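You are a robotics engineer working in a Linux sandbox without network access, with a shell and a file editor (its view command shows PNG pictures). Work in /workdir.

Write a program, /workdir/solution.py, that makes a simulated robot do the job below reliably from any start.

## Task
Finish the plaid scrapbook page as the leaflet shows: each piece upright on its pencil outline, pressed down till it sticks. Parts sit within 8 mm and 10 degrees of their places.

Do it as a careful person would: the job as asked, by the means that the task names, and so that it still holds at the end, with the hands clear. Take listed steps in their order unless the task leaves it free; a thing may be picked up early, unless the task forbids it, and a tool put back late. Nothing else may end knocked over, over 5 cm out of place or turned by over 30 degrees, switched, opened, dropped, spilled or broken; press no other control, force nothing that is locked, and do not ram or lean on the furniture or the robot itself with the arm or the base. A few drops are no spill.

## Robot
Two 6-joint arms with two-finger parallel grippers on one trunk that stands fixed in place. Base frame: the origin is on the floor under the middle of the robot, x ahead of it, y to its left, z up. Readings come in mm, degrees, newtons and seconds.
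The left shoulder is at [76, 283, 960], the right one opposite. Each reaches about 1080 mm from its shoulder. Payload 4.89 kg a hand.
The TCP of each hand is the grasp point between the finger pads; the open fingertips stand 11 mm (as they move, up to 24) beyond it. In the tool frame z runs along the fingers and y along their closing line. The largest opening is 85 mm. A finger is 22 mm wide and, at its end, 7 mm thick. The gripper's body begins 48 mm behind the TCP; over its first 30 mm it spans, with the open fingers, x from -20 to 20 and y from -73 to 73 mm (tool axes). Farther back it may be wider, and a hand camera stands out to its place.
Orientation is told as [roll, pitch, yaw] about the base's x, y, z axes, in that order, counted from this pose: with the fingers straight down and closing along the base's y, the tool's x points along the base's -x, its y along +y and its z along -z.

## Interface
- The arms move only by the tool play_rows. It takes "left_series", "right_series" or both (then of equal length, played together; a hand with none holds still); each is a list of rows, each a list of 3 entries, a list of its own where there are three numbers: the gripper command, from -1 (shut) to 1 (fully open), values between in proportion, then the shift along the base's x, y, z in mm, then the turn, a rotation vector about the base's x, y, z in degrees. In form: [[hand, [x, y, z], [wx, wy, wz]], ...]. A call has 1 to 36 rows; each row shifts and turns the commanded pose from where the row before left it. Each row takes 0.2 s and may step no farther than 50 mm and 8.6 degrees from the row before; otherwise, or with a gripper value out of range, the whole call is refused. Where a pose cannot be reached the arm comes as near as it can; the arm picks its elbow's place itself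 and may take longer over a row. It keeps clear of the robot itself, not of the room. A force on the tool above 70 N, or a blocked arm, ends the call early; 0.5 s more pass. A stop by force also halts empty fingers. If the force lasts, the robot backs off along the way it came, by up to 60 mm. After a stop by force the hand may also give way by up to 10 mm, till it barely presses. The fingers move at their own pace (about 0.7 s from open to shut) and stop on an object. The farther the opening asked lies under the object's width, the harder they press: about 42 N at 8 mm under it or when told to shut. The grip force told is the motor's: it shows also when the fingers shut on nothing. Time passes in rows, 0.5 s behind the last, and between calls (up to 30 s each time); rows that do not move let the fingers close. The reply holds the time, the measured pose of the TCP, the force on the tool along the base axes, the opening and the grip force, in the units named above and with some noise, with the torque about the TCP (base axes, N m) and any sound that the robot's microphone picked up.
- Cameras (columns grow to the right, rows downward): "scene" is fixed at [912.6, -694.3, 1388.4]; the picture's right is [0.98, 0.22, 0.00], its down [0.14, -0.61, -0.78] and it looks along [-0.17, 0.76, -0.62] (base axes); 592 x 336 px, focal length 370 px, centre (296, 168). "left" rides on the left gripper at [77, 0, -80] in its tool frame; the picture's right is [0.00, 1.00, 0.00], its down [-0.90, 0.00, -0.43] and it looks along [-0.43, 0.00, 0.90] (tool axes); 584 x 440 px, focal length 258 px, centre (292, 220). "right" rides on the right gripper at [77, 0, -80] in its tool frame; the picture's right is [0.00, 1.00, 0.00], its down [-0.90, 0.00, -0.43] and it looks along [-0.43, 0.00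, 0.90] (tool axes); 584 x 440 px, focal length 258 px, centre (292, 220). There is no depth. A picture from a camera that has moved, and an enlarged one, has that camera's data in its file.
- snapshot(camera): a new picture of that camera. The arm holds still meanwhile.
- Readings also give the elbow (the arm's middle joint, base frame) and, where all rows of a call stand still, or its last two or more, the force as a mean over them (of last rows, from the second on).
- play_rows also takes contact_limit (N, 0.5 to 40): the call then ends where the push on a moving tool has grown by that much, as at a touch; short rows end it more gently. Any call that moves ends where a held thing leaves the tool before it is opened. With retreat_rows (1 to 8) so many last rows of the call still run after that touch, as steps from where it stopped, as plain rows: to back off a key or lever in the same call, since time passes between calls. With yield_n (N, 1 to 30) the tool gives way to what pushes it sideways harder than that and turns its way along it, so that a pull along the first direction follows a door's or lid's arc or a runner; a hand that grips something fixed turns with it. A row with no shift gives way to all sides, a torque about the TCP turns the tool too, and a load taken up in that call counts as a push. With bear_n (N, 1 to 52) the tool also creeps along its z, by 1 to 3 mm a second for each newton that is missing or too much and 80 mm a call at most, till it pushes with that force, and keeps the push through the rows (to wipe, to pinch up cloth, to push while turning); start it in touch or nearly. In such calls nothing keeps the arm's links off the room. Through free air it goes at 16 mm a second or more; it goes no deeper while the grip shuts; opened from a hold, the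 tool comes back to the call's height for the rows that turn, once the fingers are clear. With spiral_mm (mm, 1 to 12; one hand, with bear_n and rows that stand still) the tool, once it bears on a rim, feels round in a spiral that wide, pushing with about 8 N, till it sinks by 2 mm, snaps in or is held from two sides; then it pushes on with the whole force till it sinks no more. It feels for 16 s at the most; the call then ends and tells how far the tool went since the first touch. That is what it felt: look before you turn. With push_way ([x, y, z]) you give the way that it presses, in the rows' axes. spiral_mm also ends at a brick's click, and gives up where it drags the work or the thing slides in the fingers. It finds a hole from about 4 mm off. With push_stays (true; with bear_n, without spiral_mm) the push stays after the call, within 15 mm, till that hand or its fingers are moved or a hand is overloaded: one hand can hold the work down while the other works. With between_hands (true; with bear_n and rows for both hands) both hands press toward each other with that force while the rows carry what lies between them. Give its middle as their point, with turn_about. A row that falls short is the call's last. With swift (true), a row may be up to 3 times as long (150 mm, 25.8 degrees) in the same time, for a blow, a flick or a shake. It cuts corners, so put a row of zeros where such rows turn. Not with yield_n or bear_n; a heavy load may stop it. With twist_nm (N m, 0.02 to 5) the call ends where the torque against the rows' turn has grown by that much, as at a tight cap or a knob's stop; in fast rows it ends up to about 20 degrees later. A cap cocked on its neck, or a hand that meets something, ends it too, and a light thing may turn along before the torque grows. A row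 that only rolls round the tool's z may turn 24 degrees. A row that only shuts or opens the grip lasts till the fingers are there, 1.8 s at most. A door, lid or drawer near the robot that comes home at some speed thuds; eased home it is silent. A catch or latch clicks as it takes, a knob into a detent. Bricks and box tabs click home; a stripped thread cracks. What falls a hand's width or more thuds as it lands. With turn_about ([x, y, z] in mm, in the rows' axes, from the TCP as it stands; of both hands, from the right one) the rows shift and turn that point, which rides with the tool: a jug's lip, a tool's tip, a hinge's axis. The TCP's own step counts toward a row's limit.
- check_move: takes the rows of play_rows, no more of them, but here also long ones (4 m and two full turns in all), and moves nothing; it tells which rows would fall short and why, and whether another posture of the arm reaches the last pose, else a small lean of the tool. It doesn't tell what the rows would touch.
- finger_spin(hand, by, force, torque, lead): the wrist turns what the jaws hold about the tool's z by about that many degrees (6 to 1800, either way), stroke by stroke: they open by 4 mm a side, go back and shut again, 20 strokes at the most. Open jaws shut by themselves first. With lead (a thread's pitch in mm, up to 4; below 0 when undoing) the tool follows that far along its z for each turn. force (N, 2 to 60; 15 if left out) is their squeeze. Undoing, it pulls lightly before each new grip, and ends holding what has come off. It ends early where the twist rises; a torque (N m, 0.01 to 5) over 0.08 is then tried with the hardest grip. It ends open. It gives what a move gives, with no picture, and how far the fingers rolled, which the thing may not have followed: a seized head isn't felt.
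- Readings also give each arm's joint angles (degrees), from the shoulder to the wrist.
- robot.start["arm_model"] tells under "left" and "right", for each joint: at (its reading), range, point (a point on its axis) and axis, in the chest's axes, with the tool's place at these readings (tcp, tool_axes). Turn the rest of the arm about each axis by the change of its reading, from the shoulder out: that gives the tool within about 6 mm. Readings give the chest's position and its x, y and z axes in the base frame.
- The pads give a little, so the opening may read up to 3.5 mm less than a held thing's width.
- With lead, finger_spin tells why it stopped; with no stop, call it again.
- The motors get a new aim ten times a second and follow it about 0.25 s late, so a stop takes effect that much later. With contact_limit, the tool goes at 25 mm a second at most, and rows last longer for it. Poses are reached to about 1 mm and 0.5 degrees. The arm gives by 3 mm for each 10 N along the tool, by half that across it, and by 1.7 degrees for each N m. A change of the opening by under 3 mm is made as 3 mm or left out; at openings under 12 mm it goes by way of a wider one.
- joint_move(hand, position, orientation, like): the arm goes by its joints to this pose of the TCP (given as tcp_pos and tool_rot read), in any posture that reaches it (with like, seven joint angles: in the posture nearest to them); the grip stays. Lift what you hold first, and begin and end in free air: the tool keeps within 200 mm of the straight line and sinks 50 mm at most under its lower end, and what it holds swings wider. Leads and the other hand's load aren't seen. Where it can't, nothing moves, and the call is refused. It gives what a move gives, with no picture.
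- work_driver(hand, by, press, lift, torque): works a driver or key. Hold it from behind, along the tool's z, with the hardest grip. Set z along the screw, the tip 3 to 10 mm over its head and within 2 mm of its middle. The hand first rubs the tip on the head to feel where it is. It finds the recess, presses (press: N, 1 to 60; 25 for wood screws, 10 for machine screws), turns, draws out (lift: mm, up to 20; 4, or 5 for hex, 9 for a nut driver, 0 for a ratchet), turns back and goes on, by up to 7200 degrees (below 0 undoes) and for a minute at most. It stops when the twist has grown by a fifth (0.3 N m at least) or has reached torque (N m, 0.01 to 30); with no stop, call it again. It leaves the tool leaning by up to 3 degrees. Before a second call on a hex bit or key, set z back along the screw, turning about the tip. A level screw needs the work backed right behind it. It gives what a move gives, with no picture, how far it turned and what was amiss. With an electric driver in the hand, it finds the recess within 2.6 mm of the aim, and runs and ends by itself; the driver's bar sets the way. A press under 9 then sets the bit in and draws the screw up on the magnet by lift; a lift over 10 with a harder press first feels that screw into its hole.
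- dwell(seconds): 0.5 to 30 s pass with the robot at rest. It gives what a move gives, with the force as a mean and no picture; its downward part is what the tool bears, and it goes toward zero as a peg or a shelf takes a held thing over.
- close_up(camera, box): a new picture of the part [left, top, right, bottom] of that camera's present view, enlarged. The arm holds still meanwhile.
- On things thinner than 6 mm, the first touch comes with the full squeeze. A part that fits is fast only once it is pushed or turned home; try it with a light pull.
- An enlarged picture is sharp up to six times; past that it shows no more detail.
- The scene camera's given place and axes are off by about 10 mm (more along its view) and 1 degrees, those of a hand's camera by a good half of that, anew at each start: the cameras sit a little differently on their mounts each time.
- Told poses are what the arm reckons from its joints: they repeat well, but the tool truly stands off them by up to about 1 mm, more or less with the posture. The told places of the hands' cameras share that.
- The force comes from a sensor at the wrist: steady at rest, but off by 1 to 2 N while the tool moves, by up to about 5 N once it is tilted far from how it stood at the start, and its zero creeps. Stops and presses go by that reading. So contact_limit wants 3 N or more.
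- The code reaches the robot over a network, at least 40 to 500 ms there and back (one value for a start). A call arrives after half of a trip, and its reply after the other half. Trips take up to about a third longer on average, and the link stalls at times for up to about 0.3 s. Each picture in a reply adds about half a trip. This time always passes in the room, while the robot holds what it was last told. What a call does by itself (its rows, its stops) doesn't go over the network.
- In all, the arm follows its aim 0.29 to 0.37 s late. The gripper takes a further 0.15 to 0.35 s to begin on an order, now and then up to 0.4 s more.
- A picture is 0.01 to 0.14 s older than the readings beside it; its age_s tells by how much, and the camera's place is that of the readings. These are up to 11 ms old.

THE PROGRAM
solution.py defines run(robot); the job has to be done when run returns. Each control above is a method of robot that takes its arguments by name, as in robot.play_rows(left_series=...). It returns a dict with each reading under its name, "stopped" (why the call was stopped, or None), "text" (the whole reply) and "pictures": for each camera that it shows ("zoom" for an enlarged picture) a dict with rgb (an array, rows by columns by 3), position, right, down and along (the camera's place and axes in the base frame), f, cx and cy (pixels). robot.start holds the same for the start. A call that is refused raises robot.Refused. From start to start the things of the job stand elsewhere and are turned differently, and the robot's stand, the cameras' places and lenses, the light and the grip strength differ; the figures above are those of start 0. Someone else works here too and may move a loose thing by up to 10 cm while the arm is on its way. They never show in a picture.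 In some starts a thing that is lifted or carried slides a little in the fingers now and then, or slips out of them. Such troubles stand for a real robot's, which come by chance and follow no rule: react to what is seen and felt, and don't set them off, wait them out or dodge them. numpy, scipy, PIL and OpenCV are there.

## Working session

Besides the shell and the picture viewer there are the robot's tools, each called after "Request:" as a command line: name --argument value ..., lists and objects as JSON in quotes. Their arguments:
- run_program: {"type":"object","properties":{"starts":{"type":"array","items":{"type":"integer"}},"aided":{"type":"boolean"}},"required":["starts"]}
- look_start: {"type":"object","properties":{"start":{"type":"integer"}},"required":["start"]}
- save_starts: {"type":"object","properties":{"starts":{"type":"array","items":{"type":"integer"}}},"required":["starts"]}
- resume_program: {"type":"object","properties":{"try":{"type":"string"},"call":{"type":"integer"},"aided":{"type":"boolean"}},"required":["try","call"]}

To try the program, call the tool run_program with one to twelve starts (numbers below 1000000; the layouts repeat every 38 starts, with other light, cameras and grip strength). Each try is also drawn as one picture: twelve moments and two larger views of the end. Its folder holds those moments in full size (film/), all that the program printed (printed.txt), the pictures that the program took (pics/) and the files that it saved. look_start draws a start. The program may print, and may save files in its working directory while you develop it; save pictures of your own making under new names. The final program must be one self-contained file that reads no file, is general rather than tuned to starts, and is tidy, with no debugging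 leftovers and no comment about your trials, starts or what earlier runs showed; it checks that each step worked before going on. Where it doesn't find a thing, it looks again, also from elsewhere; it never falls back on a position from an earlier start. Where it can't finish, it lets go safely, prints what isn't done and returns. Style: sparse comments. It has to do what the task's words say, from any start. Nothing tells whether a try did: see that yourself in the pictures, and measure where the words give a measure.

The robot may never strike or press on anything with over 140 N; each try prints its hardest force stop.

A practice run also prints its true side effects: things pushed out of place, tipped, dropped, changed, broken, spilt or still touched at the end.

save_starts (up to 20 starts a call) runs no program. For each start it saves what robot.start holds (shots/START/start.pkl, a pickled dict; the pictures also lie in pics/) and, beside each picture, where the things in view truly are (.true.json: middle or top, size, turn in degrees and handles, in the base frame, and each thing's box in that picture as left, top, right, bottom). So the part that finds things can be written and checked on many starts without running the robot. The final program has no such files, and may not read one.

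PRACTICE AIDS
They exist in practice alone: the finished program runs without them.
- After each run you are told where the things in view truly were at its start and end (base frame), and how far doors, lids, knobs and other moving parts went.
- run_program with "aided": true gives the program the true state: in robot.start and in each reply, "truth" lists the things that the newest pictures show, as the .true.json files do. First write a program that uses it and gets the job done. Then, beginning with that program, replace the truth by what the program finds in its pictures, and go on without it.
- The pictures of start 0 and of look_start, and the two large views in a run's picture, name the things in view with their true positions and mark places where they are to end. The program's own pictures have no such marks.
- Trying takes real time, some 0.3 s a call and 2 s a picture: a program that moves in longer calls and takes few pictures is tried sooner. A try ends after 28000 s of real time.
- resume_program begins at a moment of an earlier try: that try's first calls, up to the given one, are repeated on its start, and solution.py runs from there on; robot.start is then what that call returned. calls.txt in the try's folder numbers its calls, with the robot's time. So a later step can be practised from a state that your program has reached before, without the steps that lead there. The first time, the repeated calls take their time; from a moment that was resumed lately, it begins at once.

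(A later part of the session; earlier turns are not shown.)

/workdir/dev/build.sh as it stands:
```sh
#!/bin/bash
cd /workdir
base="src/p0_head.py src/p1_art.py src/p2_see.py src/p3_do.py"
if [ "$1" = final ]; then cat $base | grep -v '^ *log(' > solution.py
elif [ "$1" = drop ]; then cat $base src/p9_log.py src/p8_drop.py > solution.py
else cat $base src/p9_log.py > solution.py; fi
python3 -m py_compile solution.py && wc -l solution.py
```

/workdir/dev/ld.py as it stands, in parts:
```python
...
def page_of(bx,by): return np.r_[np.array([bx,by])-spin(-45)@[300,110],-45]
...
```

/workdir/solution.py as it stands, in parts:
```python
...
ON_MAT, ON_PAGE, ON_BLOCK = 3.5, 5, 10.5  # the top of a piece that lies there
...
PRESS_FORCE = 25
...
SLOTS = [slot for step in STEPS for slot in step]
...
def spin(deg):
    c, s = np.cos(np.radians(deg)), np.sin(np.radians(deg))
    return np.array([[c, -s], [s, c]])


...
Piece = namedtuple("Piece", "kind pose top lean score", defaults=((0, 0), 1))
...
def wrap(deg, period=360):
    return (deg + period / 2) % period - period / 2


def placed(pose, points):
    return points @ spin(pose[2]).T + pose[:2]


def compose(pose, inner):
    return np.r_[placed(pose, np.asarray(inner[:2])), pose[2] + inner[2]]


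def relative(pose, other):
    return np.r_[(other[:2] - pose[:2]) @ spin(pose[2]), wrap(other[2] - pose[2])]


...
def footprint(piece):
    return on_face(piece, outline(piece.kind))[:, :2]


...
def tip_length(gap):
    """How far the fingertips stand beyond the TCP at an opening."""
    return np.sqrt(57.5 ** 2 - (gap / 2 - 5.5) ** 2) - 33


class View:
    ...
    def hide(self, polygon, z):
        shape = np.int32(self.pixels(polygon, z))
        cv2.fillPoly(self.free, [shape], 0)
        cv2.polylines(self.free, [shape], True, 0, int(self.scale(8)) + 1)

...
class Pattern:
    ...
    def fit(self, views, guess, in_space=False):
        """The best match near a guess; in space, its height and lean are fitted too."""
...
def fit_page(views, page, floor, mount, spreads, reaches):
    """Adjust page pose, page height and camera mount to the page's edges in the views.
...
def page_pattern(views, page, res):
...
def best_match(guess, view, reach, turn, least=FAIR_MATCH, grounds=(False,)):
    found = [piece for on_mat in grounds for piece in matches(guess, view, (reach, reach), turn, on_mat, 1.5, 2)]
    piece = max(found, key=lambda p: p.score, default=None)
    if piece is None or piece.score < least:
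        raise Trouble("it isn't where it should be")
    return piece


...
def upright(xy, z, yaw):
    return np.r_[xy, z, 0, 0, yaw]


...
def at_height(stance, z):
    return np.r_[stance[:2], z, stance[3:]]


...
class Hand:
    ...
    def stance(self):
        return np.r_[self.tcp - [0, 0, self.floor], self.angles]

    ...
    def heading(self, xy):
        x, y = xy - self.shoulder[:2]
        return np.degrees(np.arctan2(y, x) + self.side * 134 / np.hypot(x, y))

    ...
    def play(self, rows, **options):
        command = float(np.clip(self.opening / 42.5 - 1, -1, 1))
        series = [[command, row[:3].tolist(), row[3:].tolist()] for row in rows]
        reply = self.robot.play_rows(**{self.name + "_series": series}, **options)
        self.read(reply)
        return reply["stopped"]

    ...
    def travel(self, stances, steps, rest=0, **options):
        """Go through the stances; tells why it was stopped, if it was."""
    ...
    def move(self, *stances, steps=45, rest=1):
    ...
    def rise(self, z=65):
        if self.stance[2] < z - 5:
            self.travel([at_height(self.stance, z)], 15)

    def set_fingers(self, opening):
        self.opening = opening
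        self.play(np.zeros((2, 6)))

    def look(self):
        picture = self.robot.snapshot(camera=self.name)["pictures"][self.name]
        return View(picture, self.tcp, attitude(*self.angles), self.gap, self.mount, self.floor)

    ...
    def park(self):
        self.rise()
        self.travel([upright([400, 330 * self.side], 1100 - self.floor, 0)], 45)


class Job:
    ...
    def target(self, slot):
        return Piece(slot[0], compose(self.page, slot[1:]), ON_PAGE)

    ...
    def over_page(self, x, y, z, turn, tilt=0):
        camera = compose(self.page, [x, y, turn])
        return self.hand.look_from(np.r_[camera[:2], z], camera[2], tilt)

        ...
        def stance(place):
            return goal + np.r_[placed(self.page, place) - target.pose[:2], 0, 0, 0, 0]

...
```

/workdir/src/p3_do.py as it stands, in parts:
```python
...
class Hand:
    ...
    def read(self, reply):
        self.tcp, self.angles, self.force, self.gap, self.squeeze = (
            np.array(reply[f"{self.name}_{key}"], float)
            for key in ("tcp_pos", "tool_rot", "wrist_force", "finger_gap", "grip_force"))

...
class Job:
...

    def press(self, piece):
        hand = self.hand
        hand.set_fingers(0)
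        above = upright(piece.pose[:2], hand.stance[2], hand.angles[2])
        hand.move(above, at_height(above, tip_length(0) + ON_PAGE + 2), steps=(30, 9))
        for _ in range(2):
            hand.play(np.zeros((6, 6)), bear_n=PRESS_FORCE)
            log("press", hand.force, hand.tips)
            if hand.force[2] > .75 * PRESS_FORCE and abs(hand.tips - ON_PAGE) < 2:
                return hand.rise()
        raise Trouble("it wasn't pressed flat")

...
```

```bash
cd /workdir && cat > dev/check46.py <<'E'
import sys; sys.path.insert(0,'/workdir/dev')
from ld import *
# true end poses as told by run_program: bauble, striped, bell, 3 bows, tree, wreath, banner, J, U, L, Y, tag, 2 discs
T={200:"745 -20 45 735 -101 44 811 -92 45 781 16 45 772 -63 45 843 -59 45 706 132 40 750 76 49 675 50 45 604 56 45 630 29 46 656 3 46 681 -23 45 586 -24 42 651 -99 45 726 -174 45",
201:"710 -56 45 701 -135 46 775 -128 46 746 -20 45 737 -99 46 809 -95 46 672 97 41 715 41 49 640 13 45 570 20 45 595 -6 45 621 -33 45 648 -58 45 552 -59 42 616 -135 45 690 -210 45",
202:"709 14 46 701 -65 45 774 -58 45 746 50 45 737 -29 45 809 -25 45 670 166 40 714 111 49 640 84 45 568 90 45 594 63 45 621 37 45 647 11 45 552 11 42 615 -66 46 690 -140 45",
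203:"708 -56 45 699 -135 45 776 -128 45 745 -20 45 736 -99 45 808 -95 44 669 96 40 713 40 48 639 14 45 568 19 45 593 -7 44 621 -33 45 646 -59 44 551 -59 42 615 -136 45 689 -211 45",
204:"708 -55 45 700 -135 45 775 -127 45 745 -19 45 736 -98 45 808 -94 44 670 97 40 714 41 49 639 15 45 568 20 45 595 -6 45 621 -32 45 648 -59 44 551 -59 41 615 -135 45 690 -210 45",
205:"709 -56 45 700 -136 45 775 -128 46 745 -19 45 736 -98 45 808 -95 45 670 97 40 714 41 49 639 15 45 569 20 46 594 -6 45 620 -32 46 647 -58 44 551 -59 42 615 -135 45 689 -210 45",
206:"744 -91 45 735 -171 45 810 -162 46 779 -55 45 773 -134 45 844 -130 45 705 61 40 750 6 49 674 -21 45 603 -14 45 630 -41 45 656 -68 46 682 -94 45 586 -94 42 650 -170 45 726 -244 45",
207:"745 51 45 737 -29 45 811 -22 46 782 87 45 773 8 45 845 12 45 706 203 40 751 147 49 675 121 45 604 127 45 631 101 45 657 74 45 682 48 45 587 48 42 651 -28 45 726 -103 45",
208:"745 50 45 736 -29 45 810 -22 45 781 87 45 771 7 45 844 12 45 705 202 40 749 147 49 674 119 45 603 126 45 629 99 45 656 73 45 683 47 45 586 46 42 650 -29 45 725 -105 45",
209:"744 -92 45 736 -171 45 811 -163 45 780 -55 45 772 -134 45 844 -131 45 705 60 40 749 5 49 675 -22 45 603 -16 45 629 -43 45 656 -69 45 682 -94 44 587 -95 42 650 -171 45 725 -246 45",
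210:"745 50 45 735 -30 46 811 -22 46 781 86 45 772 8 45 845 11 45 706 204 40 751 147 49 675 120 45 604 126 46 631 100 46 657 73 45 682 48 46 586 49 42 650 -28 46 725 -104 45",
211:"710 15 45 701 -65 45 776 -57 45 745 51 45 737 -29 45 809 -25 45 671 167 40 715 111 49 639 84 45 569 90 45 594 65 45 620 38 45 647 13 45 552 11 42 616 -65 45 691 -139 45"}
B={200:(1008,-145),201:(972,-180),202:(972,-110),203:(972,-180),204:(972,-180),205:(972,-180),206:(1008,-216),207:(1008,-74),208:(1008,-74),209:(1008,-216),210:(1008,-74),211:(972,-110)}
order=[4,3,2,5,6,7,0,1,8,12,11,10,9,13,14,15]
S=np.array([SLOTS[i][1:] for i in order],float)
for s,t in T.items():
    t=np.array(t.split(),float).reshape(16,3)*[1,1,-1]; p=page_of(*B[s])
    e=np.array([relative(compose(p,a),b) for a,b in zip(S,t)])
    q=least_squares(lambda q:(placed(q,S[:,:2])-t[:,:2]).ravel(),p).x
    f=np.array([relative(compose(q,a),b) for a,b in zip(S,t)])
    print(s,'vs page at start: worst %.1f mm'%np.hypot(*e[:,:2].T).max(),'| vs page shifted by',relative(p,q).round(1),'worst %.1f mm %.1f deg'%(np.hypot(*f[:,:2].T).max(),abs(f[:,2]).max()))
E
python3 dev/check46.py; ls runs/046_start202/film runs/046_start202/pics | head -24; cmp solution.py runs/046_start200/solution.py && echo same file
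```

```text
200 vs page at start: worst 6.1 mm | vs page shifted by [3.4 4.1 0. ] worst 1.4 mm 1.0 deg
201 vs page at start: worst 7.6 mm | vs page shifted by [ 4.8  4.6 -0.1] worst 1.4 mm 0.9 deg
202 vs page at start: worst 7.1 mm | vs page shifted by [4.5 4.  0.1] worst 1.8 mm 1.1 deg
203 vs page at start: worst 6.2 mm | vs page shifted by [4.1 3.4 0.1] worst 1.1 mm 0.9 deg
204 vs page at start: worst 7.0 mm | vs page shifted by [3.8 4.3 0.1] worst 1.5 mm 0.9 deg
205 vs page at start: worst 6.4 mm | vs page shifted by [ 3.9  4.1 -0.1] worst 1.4 mm 1.1 deg
206 vs page at start: worst 7.0 mm | vs page shifted by [2.9 4.2 0.1] worst 1.8 mm 1.1 deg
207 vs page at start: worst 7.0 mm | vs page shifted by [ 3.8  4.7 -0. ] worst 1.2 mm 1.0 deg
208 vs page at start: worst 6.1 mm | vs page shifted by [3.7 3.3 0.2] worst 1.1 mm 0.2 deg
209 vs page at start: worst 6.1 mm | vs page shifted by [3.5 3.6 0.2] worst 1.4 mm 0.8 deg
210 vs page at start: worst 6.8 mm | vs page shifted by [ 3.9  4.  -0.2] worst 1.5 mm 0.8 deg
211 vs page at start: worst 7.1 mm | vs page shifted by [4.2 4.7 0.1] worst 1.3 mm 0.1 deg
runs/046_start202/film:
00_0s.png
01_28s.png
02_55s.png
03_108s.png
04_135s.png
05_171s.png
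06_216s.png
07_270s.png
08_342s.png
09_446s.png
10_553s.png
11_668s.png

runs/046_start202/pics:
000_left.json
000_left.png
000_right.json
000_right.png
000_scene.json
000_scene.png
003_right.json
003_right.png
006_right.json
same file
```

View /workdir/runs/046_start202/film.png

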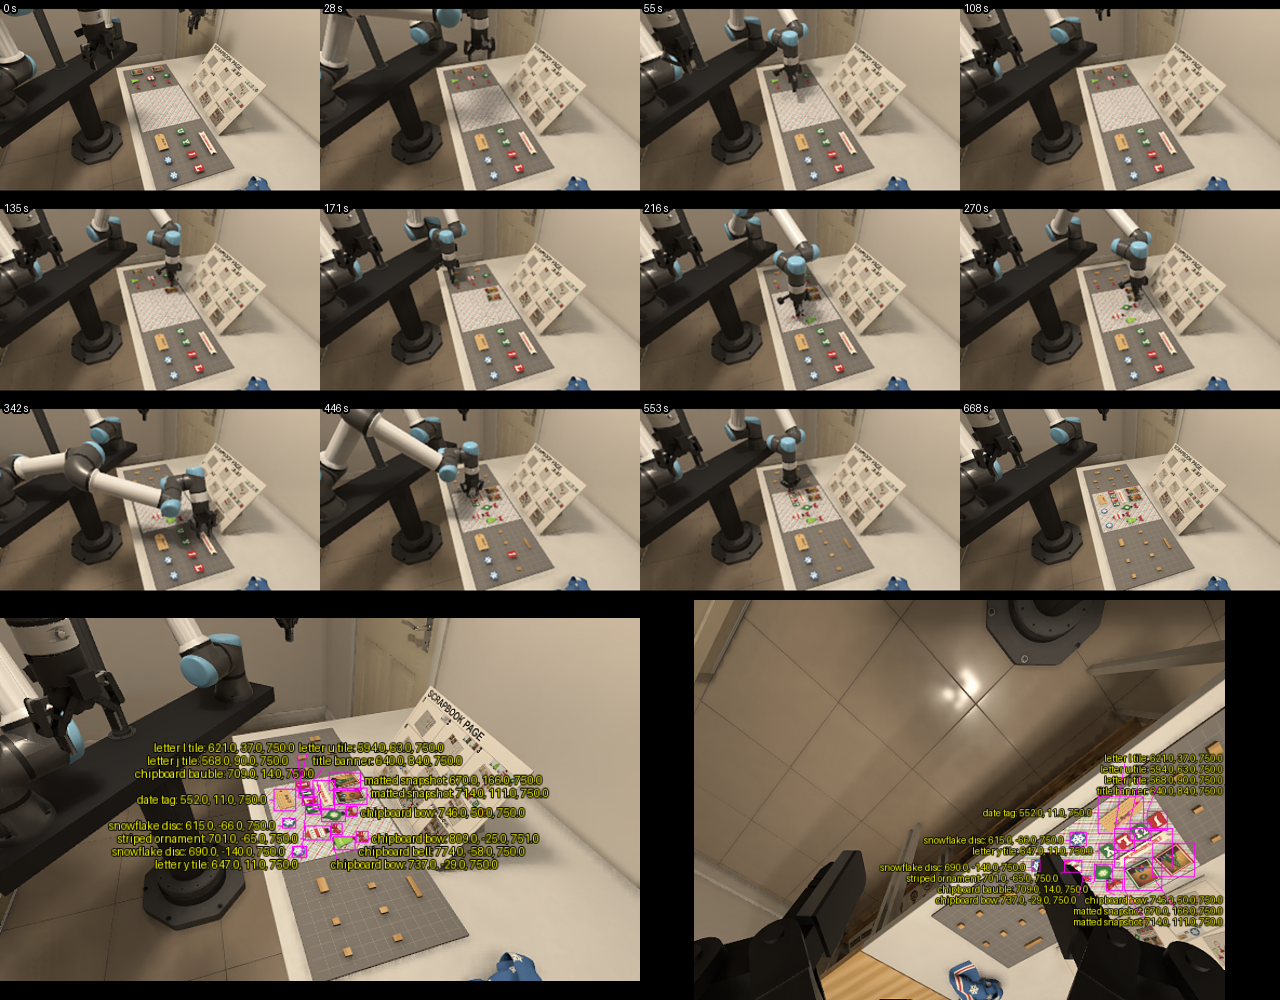

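```bash
cd /workdir && grep -E " seen |^# page|press|down " runs/045_start33/log.txt | sed -E 's/\(.*\) [0-9.]+ seen.*//' | cut -c1-70 | paste -sd' ' | sed -E 's/# (tree|wreath|bell|striped|bauble|bow|banner|letter|tag|disc)/\n\1/g' | cut -c1-200; sed -n 40,62p runs/046_start205/calls.txt | cut -c1-220
```

```text
tree snapshot left  
tree snapshot left  
tree snapshot left  # page 0.95 [0.4 0.  0. ] # down 6.47 [0.3 0.2 0.5] True # page 0.97 [-0.  -0.2 -0.1] # press [-6.9  2.4 26.8] 4.91 
wreath snapshot left  # page 0.93 [0.1 0.3 0.1] # down 0.99 [0.5 0.2 0. ] False # page 0.95 [-0.2  0.3 -0. ] # press [-6.5  2.6 24.1] 4.89 
bell left  # page 0.93 [ 0.2 -0.  -0. ] # down 1.93 [0.8 0.  0.5] False # page 0.96 [ 0.1  0.1 -0.1] # press [-6.5  4.4 26.1] 4.47 
striped ornament left  
striped ornament left  # page 0.94 [-0.2 -0.2  0.1] # down 0.78 [0.6 0.3 0.9] False # page 0.95 [-0.  -0.2 -0. ] # press [-5.5  4.1 24.1] 4.57 
bauble left  
bauble right  # page 0.94 [ 0.5 -0.2 -0. ] # down 0.82 [ 0.7 -0.1  0.5] False # page 0.96 [0.1 0.4 0. ] # press [-6.1 -3.5 24.8] 4.41 
bow left  # page 0.92 [-0.9  0.2 -0. ] # down 2.11 [0.4 0.1 0.6] False # page 0.95 [ 0.1 -0.  -0. ] # press [-5.6  3.7 23.9] 4.67 
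bow left  
bow left  # page 0.95 [-0.5  0.2  0. ] # down 6.73 [0.1 0.2 0.5] True # page 0.96 [0.3 0.  0. ] # press [-6.1  4.2 24.1] 4.69 
bow left  # page 0.93 [-0.3  0.5  0. ] # down 1.32 [0.4 1.1 0.9] False # page 0.94 [ 0.2 -0.5 -0. ] # press [-6.3  4.5 25.2] 4.37 
banner right  # page 0.95 [ 1.3  0.6 -0. ] # down 1.69 [-0.9  1.1 -0.4] False # page 0.97 [ 0.2 -0.2 -0. ] # press [-5.6 -4.6 24.8] 4.61 
letter L right  
letter L right  # page 0.93 [ 0.2 -0.3  0. ] # down 2.06 [ 0.5 -0.3  1.1] False # page 0.94 [0.1 0.3 0. ] # press [-5.4 -1.6 23.7] 4.28 
letter Y right  
letter Y right  # page 0.93 [-0.1  0.4 -0. ] # down 1.73 [0.3 0.4 0.6] False # page 0.95 [-0.  -0.   0.1] # press [-3.4 -3.7 25.1] 4.34 
letter U right  # page 0.95 [ 0.  -0.5 -0.1] # down 1.96 [-0.2  0.2  0.7] False # page 0.96 [-0.1  0.1  0.1] # press [-5.6 -1.9 25.7] 4.22 
letter J right  # page 0.93 [ 0.6  0.3 -0. ] # down 1.61 [0.1 0.2 0.3] False # page 0.96 [-0.1  0.1  0. ] # press [-5.  -4.3 24.3] 4.07 
tag right  # page 0.94 [-0.1  0.6 -0. ] # down 1.35 [0.2 0.1 0.5] False # page 0.95 [-0.1 -0.3 -0. ] # press [-5.2 -3.8 24.6] 4.54 
disc right  # page 0.87 [-0.3  1.   0.1] # down 1.53 [0.1 0.1 1. ] False # page 0.88 [ 0.   0.3 -0. ] # press [-4.7 -0.4 24.2] 4.34 
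disc right  
disc right  # page 0.94 [-0.2 -0.3  0.1] # down 1.71 [ 0.4 -0.1  0.8] False # page 0.92 [-0.1  0.   0. ] # press [-4.9  0.2 24.2] 4.43
40 74.6 s snapshot
41 90.3 s play_rows
42 93.7 s play_rows
43 93.8 s snapshot
44 109.0 s play_rows
45 111.5 s play_rows
46 111.7 s snapshot
47 113.8 s play_rows
48 115.7 s play_rows
49 118.1 s play_rows
50 122.5 s play_rows
51 122.6 s snapshot
52 124.3 s play_rows
53 126.0 s play_rows
54 127.4 s play_rows
55 129.3 s play_rows
56 129.4 s snapshot
57 131.9 s play_rows
58 133.7 s play_rows
59 135.6 s play_rows
60 137.0 s play_rows
61 139.7 s play_rows
62 139.8 s snapshot
```

```bash
cd /workdir && sed -n 62,72p runs/046_start205/calls.txt; cat > dev/e16.py <<'E'


def run(robot):
    np.set_printoptions(suppress=True, precision=2, linewidth=200)
    hand = Hand(robot, "left")
    hand.floor = 748
    page = np.r_[np.array([972, -180]) - spin(-45) @ [300, 110], -45]
    piece = Piece("tree snapshot", compose(page, SLOTS[0][1:]), ON_PAGE)
    hand.set_fingers(0)
    home = hand.stance
    hand.move(home, rest=2)
    view = hand.look()
    print(best_match(piece, view, 15, 30))
    view.hide(footprint(piece), 5)
    pattern = page_pattern([view], page, 1.5)
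    out = spin(hand.heading(piece.pose[:2]))[:, 0]
    last = page

    def rows(shift, first, count, total=6):
        r = np.zeros((total, 6))
        r[first:first + count, :2] = -out * shift / count
        return r

    tests = [("plain", rows(0, 0, 1), {}), ("plain", rows(0, 0, 1), {}),
             ("back 1", rows(1, 0, 3), {}), ("back 2", rows(2, 0, 3), {}), ("back 3", rows(3, 0, 4), {}),
             ("way .15", rows(0, 0, 1), {"push_way": [*(-.15 * out), -1]}),
             ("way .25", rows(0, 0, 1), {"push_way": [*(-.25 * out), -1]}),
             ("way .35", rows(0, 0, 1), {"push_way": [*(-.35 * out), -1]}),
             ("way .5", rows(0, 0, 1), {"push_way": [*(-.5 * out), -1]}),
             ("yield 1", rows(0, 0, 1), {"yield_n": 1})]
    for name, series, options in tests:
        above = upright(piece.pose[:2], hand.stance[2], hand.angles[2])
        hand.move(above, at_height(above, tip_length(0) + ON_PAGE + 2), steps=(30, 9))
        before = hand.stance
        try:
            stopped = hand.play(series, bear_n=PRESS_FORCE, **{k: [float(x) for x in v] if isinstance(v, list) else v for k, v in options.items()})
        except robot.Refused as refused:
            stopped = refused
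        force, moved = hand.force, hand.stance - before
        hand.rise()
        hand.move(home, rest=2)
        view = hand.look()
        view.hide(footprint(piece), 5)
        now = pattern.fit([view], Piece("page", last, 0)).pose
        print(name, "force out/side/z", np.r_[force[:2] @ out, force[:2] @ spin(90) @ out, force[2]], "tcp out %.2f" % (moved[:2] @ out), moved[2:5], "page out %.2f" % ((now - last)[:2] @ out), now - last, str(stopped)[:80])
        last = now
E
cat dev/sol_v6.py dev/e16.py > solution.py; python3 -m py_compile solution.py
```

```text
62 139.8 s snapshot
63 141.9 s play_rows
64 143.9 s play_rows
65 145.6 s play_rows
66 151.4 s play_rows
67 151.5 s snapshot
68 153.0 s play_rows
69 154.6 s play_rows
70 156.0 s play_rows
71 157.9 s play_rows
72 158.0 s snapshot
```

Request:
resume_program --try "046_start205" --call 62

```text
start 205: the program crashed; ended at 144 s after 3 calls; force stops 0; side effects: none; picture: runs/047_start205/film.png
truly, at the start (base frame, mm): chipboard bauble middle [566.0, 219.0, 755.0], turned -45.0 degrees; striped ornament middle [492.0, 145.0, 755.0], turned -45.0 degrees; chipboard bell middle [417.0, 71.0, 755.0], turned -45.0 degrees; chipboard bow middle [611.0, 166.0, 755.0], turned -45.0 degrees; chipboard bow middle [541.0, 95.0, 755.0], turned -45.0 degrees; chipboard bow middle [470.0, 25.0, 755.0], turned -45.0 degrees; matted snapshot middle [474.0, 269.0, 755.0], turned -45.0 degrees; matted snapshot middle [371.0, 166.0, 755.0], turned -45.0 degrees; title banner middle [972.0, -180.0, 755.0], turned -45.0 degrees; letter j tile middle [933.0, -269.0, 755.0], turned -45.0 degrees; letter u tile middle [841.0, -177.0, 755.0], turned -45.0 degrees; letter l tile middle [979.0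, -315.0, 755.0], turned -45.0 degrees; letter y tile middle [887.0, -223.0, 755.0], turned -45.0 degrees; date tag middle [788.0, -272.0, 755.0], turned -45.0 degrees; snowflake disc middle [856.0, -339.0, 755.0], turned -45.0 degrees; snowflake disc middle [904.0, -387.0, 755.0], turned -45.0 degrees
truly, at the end (base frame, mm): chipboard bauble middle [566.0, 219.0, 755.0], turned -45.0 degrees; striped ornament middle [492.0, 145.0, 755.0], turned -45.0 degrees; chipboard bell middle [417.0, 71.0, 755.0], turned -45.0 degrees; chipboard bow middle [611.0, 166.0, 755.0], turned -45.0 degrees; chipboard bow middle [541.0, 95.0, 755.0], turned -45.0 degrees; chipboard bow middle [470.0, 25.0, 755.0], turned -45.0 degrees; matted snapshot middle [665.0, 96.0, 750.0], turned -40.0 degrees; matted snapshot middle [371.0, 166.0, 755.0], turned -45.0 degrees; title banner middle [972.0, -180.0, 755.0], turned -45.0 degrees; letter j tile middle [933.0, -269.0, 755.0], turned -45.0 degrees; letter u tile middle [841.0, -177.0, 755.0], turned -45.0 degrees; letter l tile middle [979.0, -315.0, 755.0], turned -45.0 degrees; letter y tile middle [887.0, -223.0, 755.0], turned -45.0 degrees; date tag middle [788.0, -272.0, 755.0], turned -45.0 degrees; snowflake disc middle [856.0, -339.0, 755.0], turned -45.0 degrees; snowflake disc middle [904.0, -388.0, 755.0], turned -45.0 degrees
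Traceback (most recent call last):
  File "solution.py", line 1134, in run
    print(best_match(piece, view, 15, 30))
          ~~~~~~~~~~^^^^^^^^^^^^^^^^^^^^^
  File "solution.py", line 497, in best_match
    raise Trouble("it isn't where it should be")
<run_path>.Trouble: it isn't where it should be
```

```bash
cd /workdir && sed -i '/print(best_match/d' dev/e16.py && cat dev/sol_v6.py dev/e16.py > solution.py; python3 -m py_compile solution.py
```

```text
(no output)
```

Request:
resume_program --try "046_start205" --call 62

```text
start 205: the program ran to its end; ended at 243 s after 53 calls; force stops 0; side effects: none; picture: runs/048_start205/film.png
truly, at the start (base frame, mm): chipboard bauble middle [566.0, 219.0, 755.0], turned -45.0 degrees; striped ornament middle [492.0, 145.0, 755.0], turned -45.0 degrees; chipboard bell middle [417.0, 71.0, 755.0], turned -45.0 degrees; chipboard bow middle [611.0, 166.0, 755.0], turned -45.0 degrees; chipboard bow middle [541.0, 95.0, 755.0], turned -45.0 degrees; chipboard bow middle [470.0, 25.0, 755.0], turned -45.0 degrees; matted snapshot middle [474.0, 269.0, 755.0], turned -45.0 degrees; matted snapshot middle [371.0, 166.0, 755.0], turned -45.0 degrees; title banner middle [972.0, -180.0, 755.0], turned -45.0 degrees; letter j tile middle [933.0, -269.0, 755.0], turned -45.0 degrees; letter u tile middle [841.0, -177.0, 755.0], turned -45.0 degrees; letter l tile middle [979.0, -315.0, 755.0], turned -45.0 degrees; letter y tile middle [887.0, -223.0, 755.0], turned -45.0 degrees; date tag middle [788.0, -272.0, 755.0], turned -45.0 degrees; snowflake disc middle [856.0, -339.0, 755.0], turned -45.0 degrees; snowflake disc middle [904.0, -387.0, 755.0], turned -45.0 degrees
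truly, at the end (base frame, mm): chipboard bauble middle [566.0, 219.0, 755.0], turned -45.0 degrees; striped ornament middle [492.0, 145.0, 755.0], turned -45.0 degrees; chipboard bell middle [417.0, 71.0, 755.0], turned -45.0 degrees; chipboard bow middle [612.0, 166.0, 755.0], turned -45.0 degrees; chipboard bow middle [541.0, 95.0, 755.0], turned -45.0 degrees; chipboard bow middle [470.0, 25.0, 755.0], turned -45.0 degrees; matted snapshot middle [663.0, 97.0, 750.0], turned -40.0 degrees; matted snapshot middle [371.0, 166.0, 755.0], turned -45.0 degrees; title banner middle [972.0, -180.0, 755.0], turned -45.0 degrees; letter j tile middle [933.0, -269.0, 755.0], turned -45.0 degrees; letter u tile middle [842.0, -177.0, 755.0], turned -45.0 degrees; letter l tile middle [979.0, -315.0, 755.0], turned -45.0 degrees; letter y tile middle [887.0, -223.0, 755.0], turned -45.0 degrees; date tag middle [788.0, -272.0, 755.0], turned -45.0 degrees; snowflake disc middle [856.0, -339.0, 755.0], turned -45.0 degrees; snowflake disc middle [904.0, -388.0, 755.0], turned -45.0 degrees
plain force out/side/z [-6.36  1.3  25.  ] tcp out 0.57 [-2.7 -0.1  0. ] page out 0.00 [0. 0. 0.] None
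plain force out/side/z [-6.34  0.89 24.5 ] tcp out 0.28 [-2.4 -0.1 -0.1] page out 0.00 [0. 0. 0.] None
back 1 force out/side/z [-4.12 -0.21 25.8 ] tcp out 0.07 [-2.7 -0.4 -0.2] page out 0.00 [0. 0. 0.] None
back 2 force out/side/z [-1.47  0.7  25.9 ] tcp out -0.29 [-3.2 -0.4 -0.2] page out 0.00 [0. 0. 0.] None
back 3 force out/side/z [-1.69  0.74 25.8 ] tcp out -0.40 [-2.3 -0.7 -0.2] page out 0.00 [0. 0. 0.] None
way .15 force out/side/z [-3.51 -0.13 25.9 ] tcp out -0.91 [-3.2 -0.3 -0.2] page out 0.00 [0. 0. 0.] None
way .25 force out/side/z [ 0.8  1.5 24.8] tcp out -1.45 [-2.7 -0.3 -0.4] page out 0.00 [0. 0. 0.] None
way .35 force out/side/z [ 5.74  0.39 24.  ] tcp out -1.73 [-2.3 -0.8 -0.4] page out 0.00 [0. 0. 0.] None
way .5 force out/side/z [ 8.61 -0.82 23.  ] tcp out -2.74 [-2.5 -1.1 -0.4] page out 0.00 [0. 0. 0.] None
yield 1 force out/side/z [-0.68  0.52 23.7 ] tcp out -0.10 [-3.3 -0.4 -0.3] page out 0.00 [0. 0. 0.] None
```

```bash
cd /workdir && python3 - <<'E'
p='src/p3_do.py'; s=open(p).read()
s=s.replace("hand.play(np.zeros((6, 6)), bear_n=PRESS_FORCE)","hand.play(np.zeros((6, 6)), bear_n=PRESS_FORCE, yield_n=1)")
s=s.replace("""    def press(self, piece):
        hand = self.hand
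""","""    def press(self, piece):
        \"\"\"Press with the shut fingers, giving way sideways so as not to push the page along.\"\"\"
        hand = self.hand
""")
open(p,'w').write(s)
E
dev/build.sh
```

```text
1153 solution.py
```

Request:
run_program --starts '[201,207]' --aided true

```text
start 201: the program ran to its end; ended at 715 s after 304 calls; force stops 0; side effects: none; picture: runs/049_start201/film.png
truly, at the start (base frame, mm): chipboard bauble middle [566.0, 219.0, 755.0], turned -45.0 degrees; striped ornament middle [492.0, 145.0, 755.0], turned -45.0 degrees; chipboard bell middle [417.0, 71.0, 755.0], turned -45.0 degrees; chipboard bow middle [611.0, 166.0, 755.0], turned -45.0 degrees; chipboard bow middle [541.0, 95.0, 755.0], turned -45.0 degrees; chipboard bow middle [470.0, 25.0, 755.0], turned -45.0 degrees; matted snapshot middle [474.0, 269.0, 755.0], turned -45.0 degrees; matted snapshot middle [371.0, 166.0, 755.0], turned -45.0 degrees; title banner middle [972.0, -180.0, 755.0], turned -45.0 degrees; letter j tile middle [933.0, -269.0, 755.0], turned -45.0 degrees; letter u tile middle [841.0, -177.0, 755.0], turned -45.0 degrees; letter l tile middle [979.0, -315.0, 755.0], turned -45.0 degrees; letter y tile middle [887.0, -223.0, 755.0], turned -45.0 degrees; date tag middle [788.0, -272.0, 755.0], turned -45.0 degrees; snowflake disc middle [856.0, -339.0, 755.0], turned -45.0 degrees; snowflake disc middle [904.0, -388.0, 755.0], turned -45.0 degrees
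truly, at the end (base frame, mm): chipboard bauble middle [705.0, -55.0, 750.0], turned -45.0 degrees; striped ornament middle [697.0, -134.0, 750.0], turned -45.0 degrees; chipboard bell middle [772.0, -126.0, 750.0], turned -45.0 degrees; chipboard bow middle [742.0, -18.0, 750.0], turned -46.0 degrees; chipboard bow middle [731.0, -97.0, 750.0], turned -47.0 degrees; chipboard bow middle [804.0, -94.0, 750.0], turned -45.0 degrees; matted snapshot middle [667.0, 98.0, 750.0], turned -40.0 degrees; matted snapshot middle [710.0, 42.0, 750.0], turned -49.0 degrees; title banner middle [635.0, 14.0, 751.0], turned -45.0 degrees; letter j tile middle [565.0, 20.0, 750.0], turned -46.0 degrees; letter u tile middle [591.0, -5.0, 751.0], turned -44.0 degrees; letter l tile middle [617.0, -32.0, 750.0], turned -45.0 degrees; letter y tile middle [643.0, -57.0, 750.0], turned -44.0 degrees; date tag middle [547.0, -58.0, 750.0], turned -42.0 degrees; snowflake disc middle [611.0, -134.0, 750.0], turned -45.0 degrees; snowflake disc middle [686.0, -209.0, 750.0], turned -45.0 degrees
All pieces are pressed down on their outlines.

start 207: the program ran to its end; ended at 737 s after 308 calls; force stops 0; side effects: none; picture: runs/049_start207/film.png
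truly, at the start (base frame, mm): chipboard bauble middle [601.0, 325.0, 755.0], turned -45.0 degrees; striped ornament middle [527.0, 251.0, 755.0], turned -45.0 degrees; chipboard bell middle [453.0, 177.0, 755.0], turned -45.0 degrees; chipboard bow middle [647.0, 272.0, 755.0], turned -45.0 degrees; chipboard bow middle [576.0, 201.0, 755.0], turned -45.0 degrees; chipboard bow middle [505.0, 131.0, 755.0], turned -45.0 degrees; matted snapshot middle [509.0, 375.0, 755.0], turned -45.0 degrees; matted snapshot middle [407.0, 272.0, 755.0], turned -45.0 degrees; title banner middle [1008.0, -74.0, 755.0], turned -45.0 degrees; letter j tile middle [969.0, -163.0, 755.0], turned -45.0 degrees; letter u tile middle [877.0, -71.0, 755.0], turned -45.0 degrees; letter l tile middle [1015.0, -209.0, 755.0], turned -45.0 degrees; letter y tile middle [923.0, -117.0, 755.0], turned -45.0 degrees; date tag middle [824.0, -166.0, 755.0], turned -45.0 degrees; snowflake disc middle [891.0, -233.0, 755.0], turned -45.0 degrees; snowflake disc middle [939.0, -281.0, 755.0], turned -45.0 degrees
truly, at the end (base frame, mm): chipboard bauble middle [741.0, 51.0, 750.0], turned -45.0 degrees; striped ornament middle [730.0, -29.0, 750.0], turned -45.0 degrees; chipboard bell middle [805.0, -22.0, 750.0], turned -46.0 degrees; chipboard bow middle [776.0, 87.0, 750.0], turned -46.0 degrees; chipboard bow middle [768.0, 8.0, 750.0], turned -46.0 degrees; chipboard bow middle [839.0, 11.0, 750.0], turned -45.0 degrees; matted snapshot middle [701.0, 202.0, 750.0], turned -40.0 degrees; matted snapshot middle [745.0, 147.0, 750.0], turned -49.0 degrees; title banner middle [670.0, 120.0, 750.0], turned -45.0 degrees; letter j tile middle [599.0, 127.0, 750.0], turned -45.0 degrees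; letter u tile middle [626.0, 100.0, 750.0], turned -46.0 degrees; letter l tile middle [651.0, 74.0, 750.0], turned -45.0 degrees; letter y tile middle [677.0, 48.0, 751.0], turned -45.0 degrees; date tag middle [582.0, 48.0, 750.0], turned -42.0 degrees; snowflake disc middle [645.0, -29.0, 751.0], turned -45.0 degrees; snowflake disc middle [719.0, -104.0, 751.0], turned -46.0 degrees
All pieces are pressed down on their outlines.
```

```bash
cd /workdir && for s in 201 207; do grep -E "^# press|STOP|TROUBLE|MISS" runs/049_start$s/log.txt | paste -sd' ' | sed 's/# press//g'; grep "^# review" runs/049_start$s/log.txt | sed -E 's/# review //; s/array//' | paste -sd' ' | cut -c1-1100; done
cat > dev/check.py <<'E'
import sys; sys.path.insert(0,'/workdir/dev')
from ld import *
order=[4,3,2,5,6,7,0,1,8,12,11,10,9,13,14,15]
S=np.array([SLOTS[i][1:] for i in order],float)
for line in sys.stdin:
    s,bx,by,*t=map(float,line.split()); t=np.reshape(t,(16,3))*[1,1,-1]; p=page_of(bx,by)
    e=np.array([relative(compose(p,a),b) for a,b in zip(S,t)])
    q=least_squares(lambda q:(placed(q,S[:,:2])-t[:,:2]).ravel(),p).x
    f=np.array([relative(compose(q,a),b) for a,b in zip(S,t)])
    print(int(s),'vs page at start: worst %.1f mm %.1f deg'%(np.hypot(*e[:,:2].T).max(),abs(e[:,2]).max()),'| vs page shifted by',relative(p,q).round(1),'worst %.1f mm'%np.hypot(*f[:,:2].T).max())
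E
python3 dev/check.py <<'E'
201 972 -180 705 -55 45 697 -134 45 772 -126 45 742 -18 46 731 -97 47 804 -94 45 667 98 40 710 42 49 635 14 45 565 20 46 591 -5 44 617 -32 45 643 -57 44 547 -58 42 611 -134 45 686 -209 45
207 1008 -74 741 51 45 730 -29 45 805 -22 46 776 87 46 768 8 46 839 11 45 701 202 40 745 147 49 670 120 45 599 127 45 626 100 46 651 74 45 677 48 45 582 48 42 645 -29 45 719 -104 46
E
```

```text
 [-0.5  0.3 24.7] 4.82  [-1.5 -0.2 23.8] 4.93  [-1.3  0.3 24.3] 4.35  [-1.2  0.5 23.5] 4.83  [-1.8 -0.2 22.3] 4.61  [-2.2  0.2 24.7] 4.5  [-1.3 -0.1 23.7] 4.33  [-2.7 -0.3 25. ] 4.25  [-1.6  0.7 24.6] 4.73  [-1.3 -2.3 23.4] 4.58  [-1.5 -2.1 25.7] 4.42  [ 1.5  0.1 22.5] 4.5  [ 0.3  1.2 22.9] 4.47  [ 0.6 -0.1 24.3] 4.63  [-0.2  0.7 23.7] 4.58  [ 0.2  2.2 22.8] 4.53
tree snapshot [(0.78, ([-0.1,  0.7, -0. ]))] wreath snapshot [(0.86, ([-0.5, -0.1, -0.1]))] bell [(0.91, ([-0.8,  1.3,  0.3]))] striped ornament [(0.95, ([-0.6,  1.4,  0. ]))] bauble [(0.94, ([-0. , -0. ,  0.2]))] bow [(0.91, ([-0.4,  0.8, -0.2]))] bow [(0.92, ([-1.6,  0.8, -2.2]))] bow [(0.93, ([-0.1, -0.5, -0.6]))] banner [(0.83, ([ 0.5, -0.5, -0.3]))] letter L [(0.94, ([ 0.7, -0.2, -0.3]))] letter Y [(0.92, ([-0.2,  0.3,  1.2]))] letter U [(0.94, ([0.2, 0.4, 0.9]))] letter J [(0.95, ([ 1.3,  0.1, -0.6]))] tag [(0.86, ([ 0.7, -0.2,  0.4]))] disc [(0.92, ([-0.1,  0.4, -0.1]))] disc [(0.93, ([-0.1,  0.7, -0.3]))]
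 [-1.3 -1.1 25.5] 5.03  [-1.3 -1.3 23.9] 5.07  [-1.6  0.1 24.5] 4.85  [-0.5  0.6 24.4] 4.9  [-1.4  0.4 25.2] 4.75  [-0.5  0.3 24.5] 4.66  [-1.4  1.2 24. ] 4.8  [-0.1 -0.7 23.7] 4.72  [-0.7  0.3 23.6] 5.0  [-0.8 -0.9 23.4] 4.6  [ 0.  -0.1 23.9] 4.58  [-0.8  0.4 25. ] 4.77  [-0.1 -1.4 23.9] 4.57  [ 0.3  1.4 22.9] 4.91  [-1.  -1.4 25.3] 4.57  [-1.6 -0.9 24. ] 4.51
tree snapshot [(0.79, ([0.3, 0. , 0.2]))] wreath snapshot [(0.83, ([ 0.4,  0.3, -0.2]))] bell [(0.91, ([-0.2,  0.3, -0.6]))] striped ornament [(0.94, ([-1. ,  0.9,  0.2]))] bauble [(0.94, ([ 0. ,  1.9, -0.2]))] bow [(0.89, ([-0. ,  0.9, -0.1]))] bow [(0.9, ([ 0.3,  2.5, -0.8]))] bow [(0.0, ([-13.5,  -9. ,  15. ]))] banner [(0.83, ([0.2, 0.5, 0.2]))] letter L [(0.93, ([ 0.2, -0.1,  0.2]))] letter J [(0.93, ([-0.3,  0.7, -0. ]))] letter Y [(0.91, ([-0. ,  0.4,  0.2]))] letter U [(0.92, ([ 0.7,  0.4, -0.1]))] tag [(0.85, ([1. , 0.3, 0. ]))] disc [(0.9, ([-0. ,  0.7, -0.1]))] disc [(0.9, ([-0.6,  0.7, -0.2]))] bow [] bow [(0.94, ([-0.2,  0.2, -0. ]))]
201 vs page at start: worst 3.2 mm 2.0 deg | vs page shifted by [0.7 2.1 0.1] worst 1.8 mm
207 vs page at start: worst 2.3 mm 1.0 deg | vs page shifted by [ 0.2  0.5 -0.2] worst 2.1 mm
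```

```bash
cd /workdir && grep -l -i -E "nudge|push" dev/e*.py; ls -lt dev/e*.py | head -8; cat dev/e14.py | head -60; echo ------; cat dev/e15.py | head -60; tail -5 runs/049_start201/calls.txt; tail -1 runs/049_start201/looks.txt
```

```text
dev/e13.py
dev/e16.py
dev/e6.py
dev/e7.py
dev/e8.py
-rw-r--r-- 1 agent agent 2159 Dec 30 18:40 dev/e16.py
-rw-r--r-- 1 agent agent  462 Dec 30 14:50 dev/e15.py
-rw-r--r-- 1 agent agent 2456 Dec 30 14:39 dev/e14.py
-rw-r--r-- 1 agent agent 2850 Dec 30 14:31 dev/e13.py
-rw-r--r-- 1 agent agent  868 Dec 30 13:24 dev/e12.py
-rw-r--r-- 1 agent agent  605 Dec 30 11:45 dev/e11.py
-rw-r--r-- 1 agent agent 2551 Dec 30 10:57 dev/e10.py
-rw-r--r-- 1 agent agent 1464 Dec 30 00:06 dev/e9.py


def run(robot):
    job = Job(robot)
    job.set_up()
    job.survey()
    rng = np.random.default_rng(2)
    for slot, low_kind, heights in ((SLOTS[11], "letter Y", (2, 3, 3, 4, 4, 6, 6, 10, 10, 16, 16)), (SLOTS[0], "bauble", (2, 2, 3, 3, 4, 6, 10, 10))):
        try:
            plan = job.approach(job.plan(slot, []))
            home, hand, grasp = plan.piece, plan.hand, plan.grasp
            low = next(p for p in job.loose if p.kind == low_kind)
            job.pick(plan)
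            for h in heights:
                spot = Piece(slot[0], np.r_[low.pose[:2] + rng.uniform(-3, 3, 2), home.pose[2]], low.top + 4.6)
                job.carry(pinch(spot, grasp, h))
                hand.set_fingers(hand.gap + 6)
                hand.opening = grasp.width + 12
                hand.move(pinch(spot, grasp, 35), rest=2)
                lying = best_match(spot._replace(top=low.top + 5), hand.look(), 15, 30)
                job.pick(plan._replace(piece=lying))
                away = pinch(lying, grasp, 20)
                away[:2] -= 70 * attitude(*away[3:])[:2, 0]
                job.carry(away)
                found = [q for q in matches(low, hand.look(), (12, 12), 20, False, 1.5, 2) if q.score > .6]
                print(slot[0], "drop", h, "lower stays" if found else "LOWER GONE", flush=True)
                if found:
                    low = max(found, key=lambda q: q.score)
                    continue
                start, end = (pinch(Piece(slot[0], compose(home.pose, [0, y, 0]), 12.5), grasp) for y in (-65, 30))
                job.carry(start)
                forces = []
                for k in np.linspace(0, 1, 7)[1:]:
                    hand.travel([start + (end - start) * k], 4)
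                    forces.append(round(float(np.hypot(*hand.force[:2])), 1))
                print("   scrape", forces, hand.holds)
                away = at_height(end, 70)
                job.carry(away)
                guess = Piece(low.kind, compose(home.pose, [0, -45, 0]), ON_MAT)
                view = hand.look_from(np.r_[guess.pose[:2], 170], hand.angles[2], 25)
                low = best_match(guess, view, 35, 90)
                print("   lower at", relative(home.pose, low.pose).round(), round(low.score, 2))
            job.carry(pinch(home, grasp, 1))
            hand.set_fingers(hand.gap + 6)
            hand.rise()
        except Trouble as t:
            print("trouble", t); job.hand.let_go()
    job.hand.park()
------


def run(robot):
    job = Job(robot)
    hand = job.use(job.right)
    view = hand.look_from(np.array([600, -40, 1280 - hand.floor]), 0)
    page, z = spot_page(view)
    job.page, hand.floor, _ = fit_page([view], page, hand.floor + z, hand.mount, (30, .01, .01), (12, 5))
    job.page[2] = wrap(job.page[2] + 45, 90) - 45
    job.page[2] = -45
    job.over_page(0, 20, 330, 90, -35)
    robot.close_up(camera="right", box=[110, 60, 470, 330])
    hand.park()
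300 705.5 s play_rows
301 707.3 s play_rows
302 710.0 s play_rows
303 710.4 s snapshot
304 714.8 s play_rows
{"n": 66, "hand": "right", "tcp": [709.8, -21.4, 970.4], "angles": [-0.3, 14.9, 44.8], "gap": 84.8, "mount": [-2.9550246938733773, -0.1897476946525665, 0.3975724991839174, -0.4541949825380138, -0.03848409652262712, 0.5610546305146319], "floor": 747.2380654293714}
```

```bash
cd /workdir && cat > dev/e17.py <<'E'


def run(robot):
    np.set_printoptions(suppress=True, precision=1, linewidth=200)
    job = Job(robot)
    hand = job.hand = job.right
    hand.floor = 747.24
    hand.mount = np.array([-2.955, -.19, .398, -.454, -.038, .561])
    job.page = np.r_[np.array([972, -180]) - spin(-45) @ [299.3, 107.9], -45]

    def find():
        view = job.over_page(0, -20, 320, 90, 15)
        job.page = fit_page([view], job.page, hand.floor, hand.mount, (.01, .01, .01), (12, 5, 3))[0]
        return view

    view = find()
    # slot, point of its edge, direction of the nudge
    for index, edge, way in (4, (22, -25.5), 90), (5, (22, 68), -90), (9, (-20, -57), 90), (14, (12, -98), -90), (15, (101, -115), 0), (3, (93, -44), 180):
        slot, page = SLOTS[index], job.page.copy()
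        before = relative(job.page, best_match(job.target(slot), view, 10, 15).pose)
        hand.opening = 0
        along = spin(way)[:, 0]
        yaw = page[2] + way + 90
        yaw = hand.heading(page[:2]) + wrap(yaw - hand.heading(page[:2]), 180)
        start, end = (upright(placed(page, np.array(edge) + along * d), tip_length(0) + 1.8, yaw) for d in (-11, -1))
        hand.move(at_height(start, 70), at_height(start, 40), steps=(45, 10))
        hand.travel([start], 2, contact_limit=3)
        hand.travel([end], 1.5, rest=2)
        force = hand.force
        hand.travel([start], 4)
        hand.rise()
        view = find()
        after = relative(job.page, best_match(job.target(slot), view, 10, 15).pose)
        print(slot[0], "force", force, "page moved", relative(page, job.page), "piece moved on page", after - before)
    hand.park()
E
dev/build.sh final && cp solution.py dev/sol_v7.py && cat dev/e17.py >> solution.py; python3 -m py_compile solution.py
```

```text
1122 solution.py
```

Request:
resume_program --try "049_start201" --call 304

```text
start 201: the program ran to its end; ended at 826 s after 45 calls; force stops 0; side effects: none; picture: runs/050_start201/film.png
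truly, at the start (base frame, mm): chipboard bauble middle [566.0, 219.0, 755.0], turned -45.0 degrees; striped ornament middle [492.0, 145.0, 755.0], turned -45.0 degrees; chipboard bell middle [417.0, 71.0, 755.0], turned -45.0 degrees; chipboard bow middle [611.0, 166.0, 755.0], turned -45.0 degrees; chipboard bow middle [541.0, 95.0, 755.0], turned -45.0 degrees; chipboard bow middle [470.0, 25.0, 755.0], turned -45.0 degrees; matted snapshot middle [474.0, 269.0, 755.0], turned -45.0 degrees; matted snapshot middle [371.0, 166.0, 755.0], turned -45.0 degrees; title banner middle [972.0, -180.0, 755.0], turned -45.0 degrees; letter j tile middle [933.0, -269.0, 755.0], turned -45.0 degrees; letter u tile middle [841.0, -177.0, 755.0], turned -45.0 degrees; letter l tile middle [979.0, -315.0, 755.0], turned -45.0 degrees; letter y tile middle [887.0, -223.0, 755.0], turned -45.0 degrees; date tag middle [788.0, -272.0, 755.0], turned -45.0 degrees; snowflake disc middle [856.0, -339.0, 755.0], turned -45.0 degrees; snowflake disc middle [904.0, -388.0, 755.0], turned -45.0 degrees
truly, at the end (base frame, mm): chipboard bauble middle [704.0, -59.0, 750.0], turned -45.0 degrees; striped ornament middle [696.0, -138.0, 750.0], turned -45.0 degrees; chipboard bell middle [771.0, -130.0, 750.0], turned -45.0 degrees; chipboard bow middle [741.0, -22.0, 750.0], turned -45.0 degrees; chipboard bow middle [731.0, -101.0, 750.0], turned -46.0 degrees; chipboard bow middle [804.0, -98.0, 750.0], turned -45.0 degrees; matted snapshot middle [665.0, 93.0, 750.0], turned -40.0 degrees; matted snapshot middle [709.0, 38.0, 750.0], turned -49.0 degrees; title banner middle [634.0, 10.0, 751.0], turned -45.0 degrees; letter j tile middle [564.0, 15.0, 750.0], turned -45.0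 degrees; letter u tile middle [590.0, -10.0, 751.0], turned -44.0 degrees; letter l tile middle [616.0, -37.0, 750.0], turned -45.0 degrees; letter y tile middle [642.0, -62.0, 750.0], turned -44.0 degrees; date tag middle [546.0, -63.0, 750.0], turned -41.0 degrees; snowflake disc middle [611.0, -139.0, 750.0], turned -45.0 degrees; snowflake disc middle [686.0, -213.0, 750.0], turned -45.0 degrees
bauble force [-1.  -0.9  0.6] page moved [-0.3  4.9  0.3] piece moved on page [-0.   0.1  0.1]
bow force [1.  0.8 2.9] page moved [-0.2 -6.6 -0.4] piece moved on page [-0.  -0.2 -0.1]
letter Y force [-0.7 -0.6  0.5] page moved [-0.3  4.1 -0.2] piece moved on page [ 0.1  0.1 -0. ]
disc force [1.1 0.4 1. ] page moved [ 0.6 -5.  -0.2] piece moved on page [-0.  -0.1 -0.4]
disc force [ 0.4 -0.4 -0.6] page moved [ 4.9 -1.2  0.9] piece moved on page [-0.   0.1 -0.1]
striped ornament force [ 1.3 -0.6  0.4] page moved [-2.5  0.1 -0.2] piece moved on page [-0.   0.  -0.1]
```

```bash
cd /workdir && dev/build.sh final && cmp solution.py dev/sol_v7.py && diff dev/sol_v6.py solution.py; awk 'length>120' solution.py; grep -c -E "^def run|log\(| open\(|truth" solution.py; tail -16 solution.py
```

```text
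1122 solution.py
1031a1032
>         """Press with the shut fingers, giving way sideways so as not to push the page along."""
1037c1038
<             hand.play(np.zeros((6, 6)), bear_n=PRESS_FORCE)
---
>             hand.play(np.zeros((6, 6)), bear_n=PRESS_FORCE, yield_n=1)
2
                return


def run(robot):
    job = Job(robot)
    try:
        job.make_page()
    except (Trouble, robot.Refused) as trouble:
        print("stopping:", trouble)
    try:
        job.hand.let_go()
        job.hand.park()
    except robot.Refused as trouble:
        print("the hand couldn't be drawn back:", trouble)
    missing = [slot[0] for slot in SLOTS if slot not in job.stuck]
    print("Not done: " + ", ".join(missing) if missing else "All pieces are pressed down on their outlines.")
```

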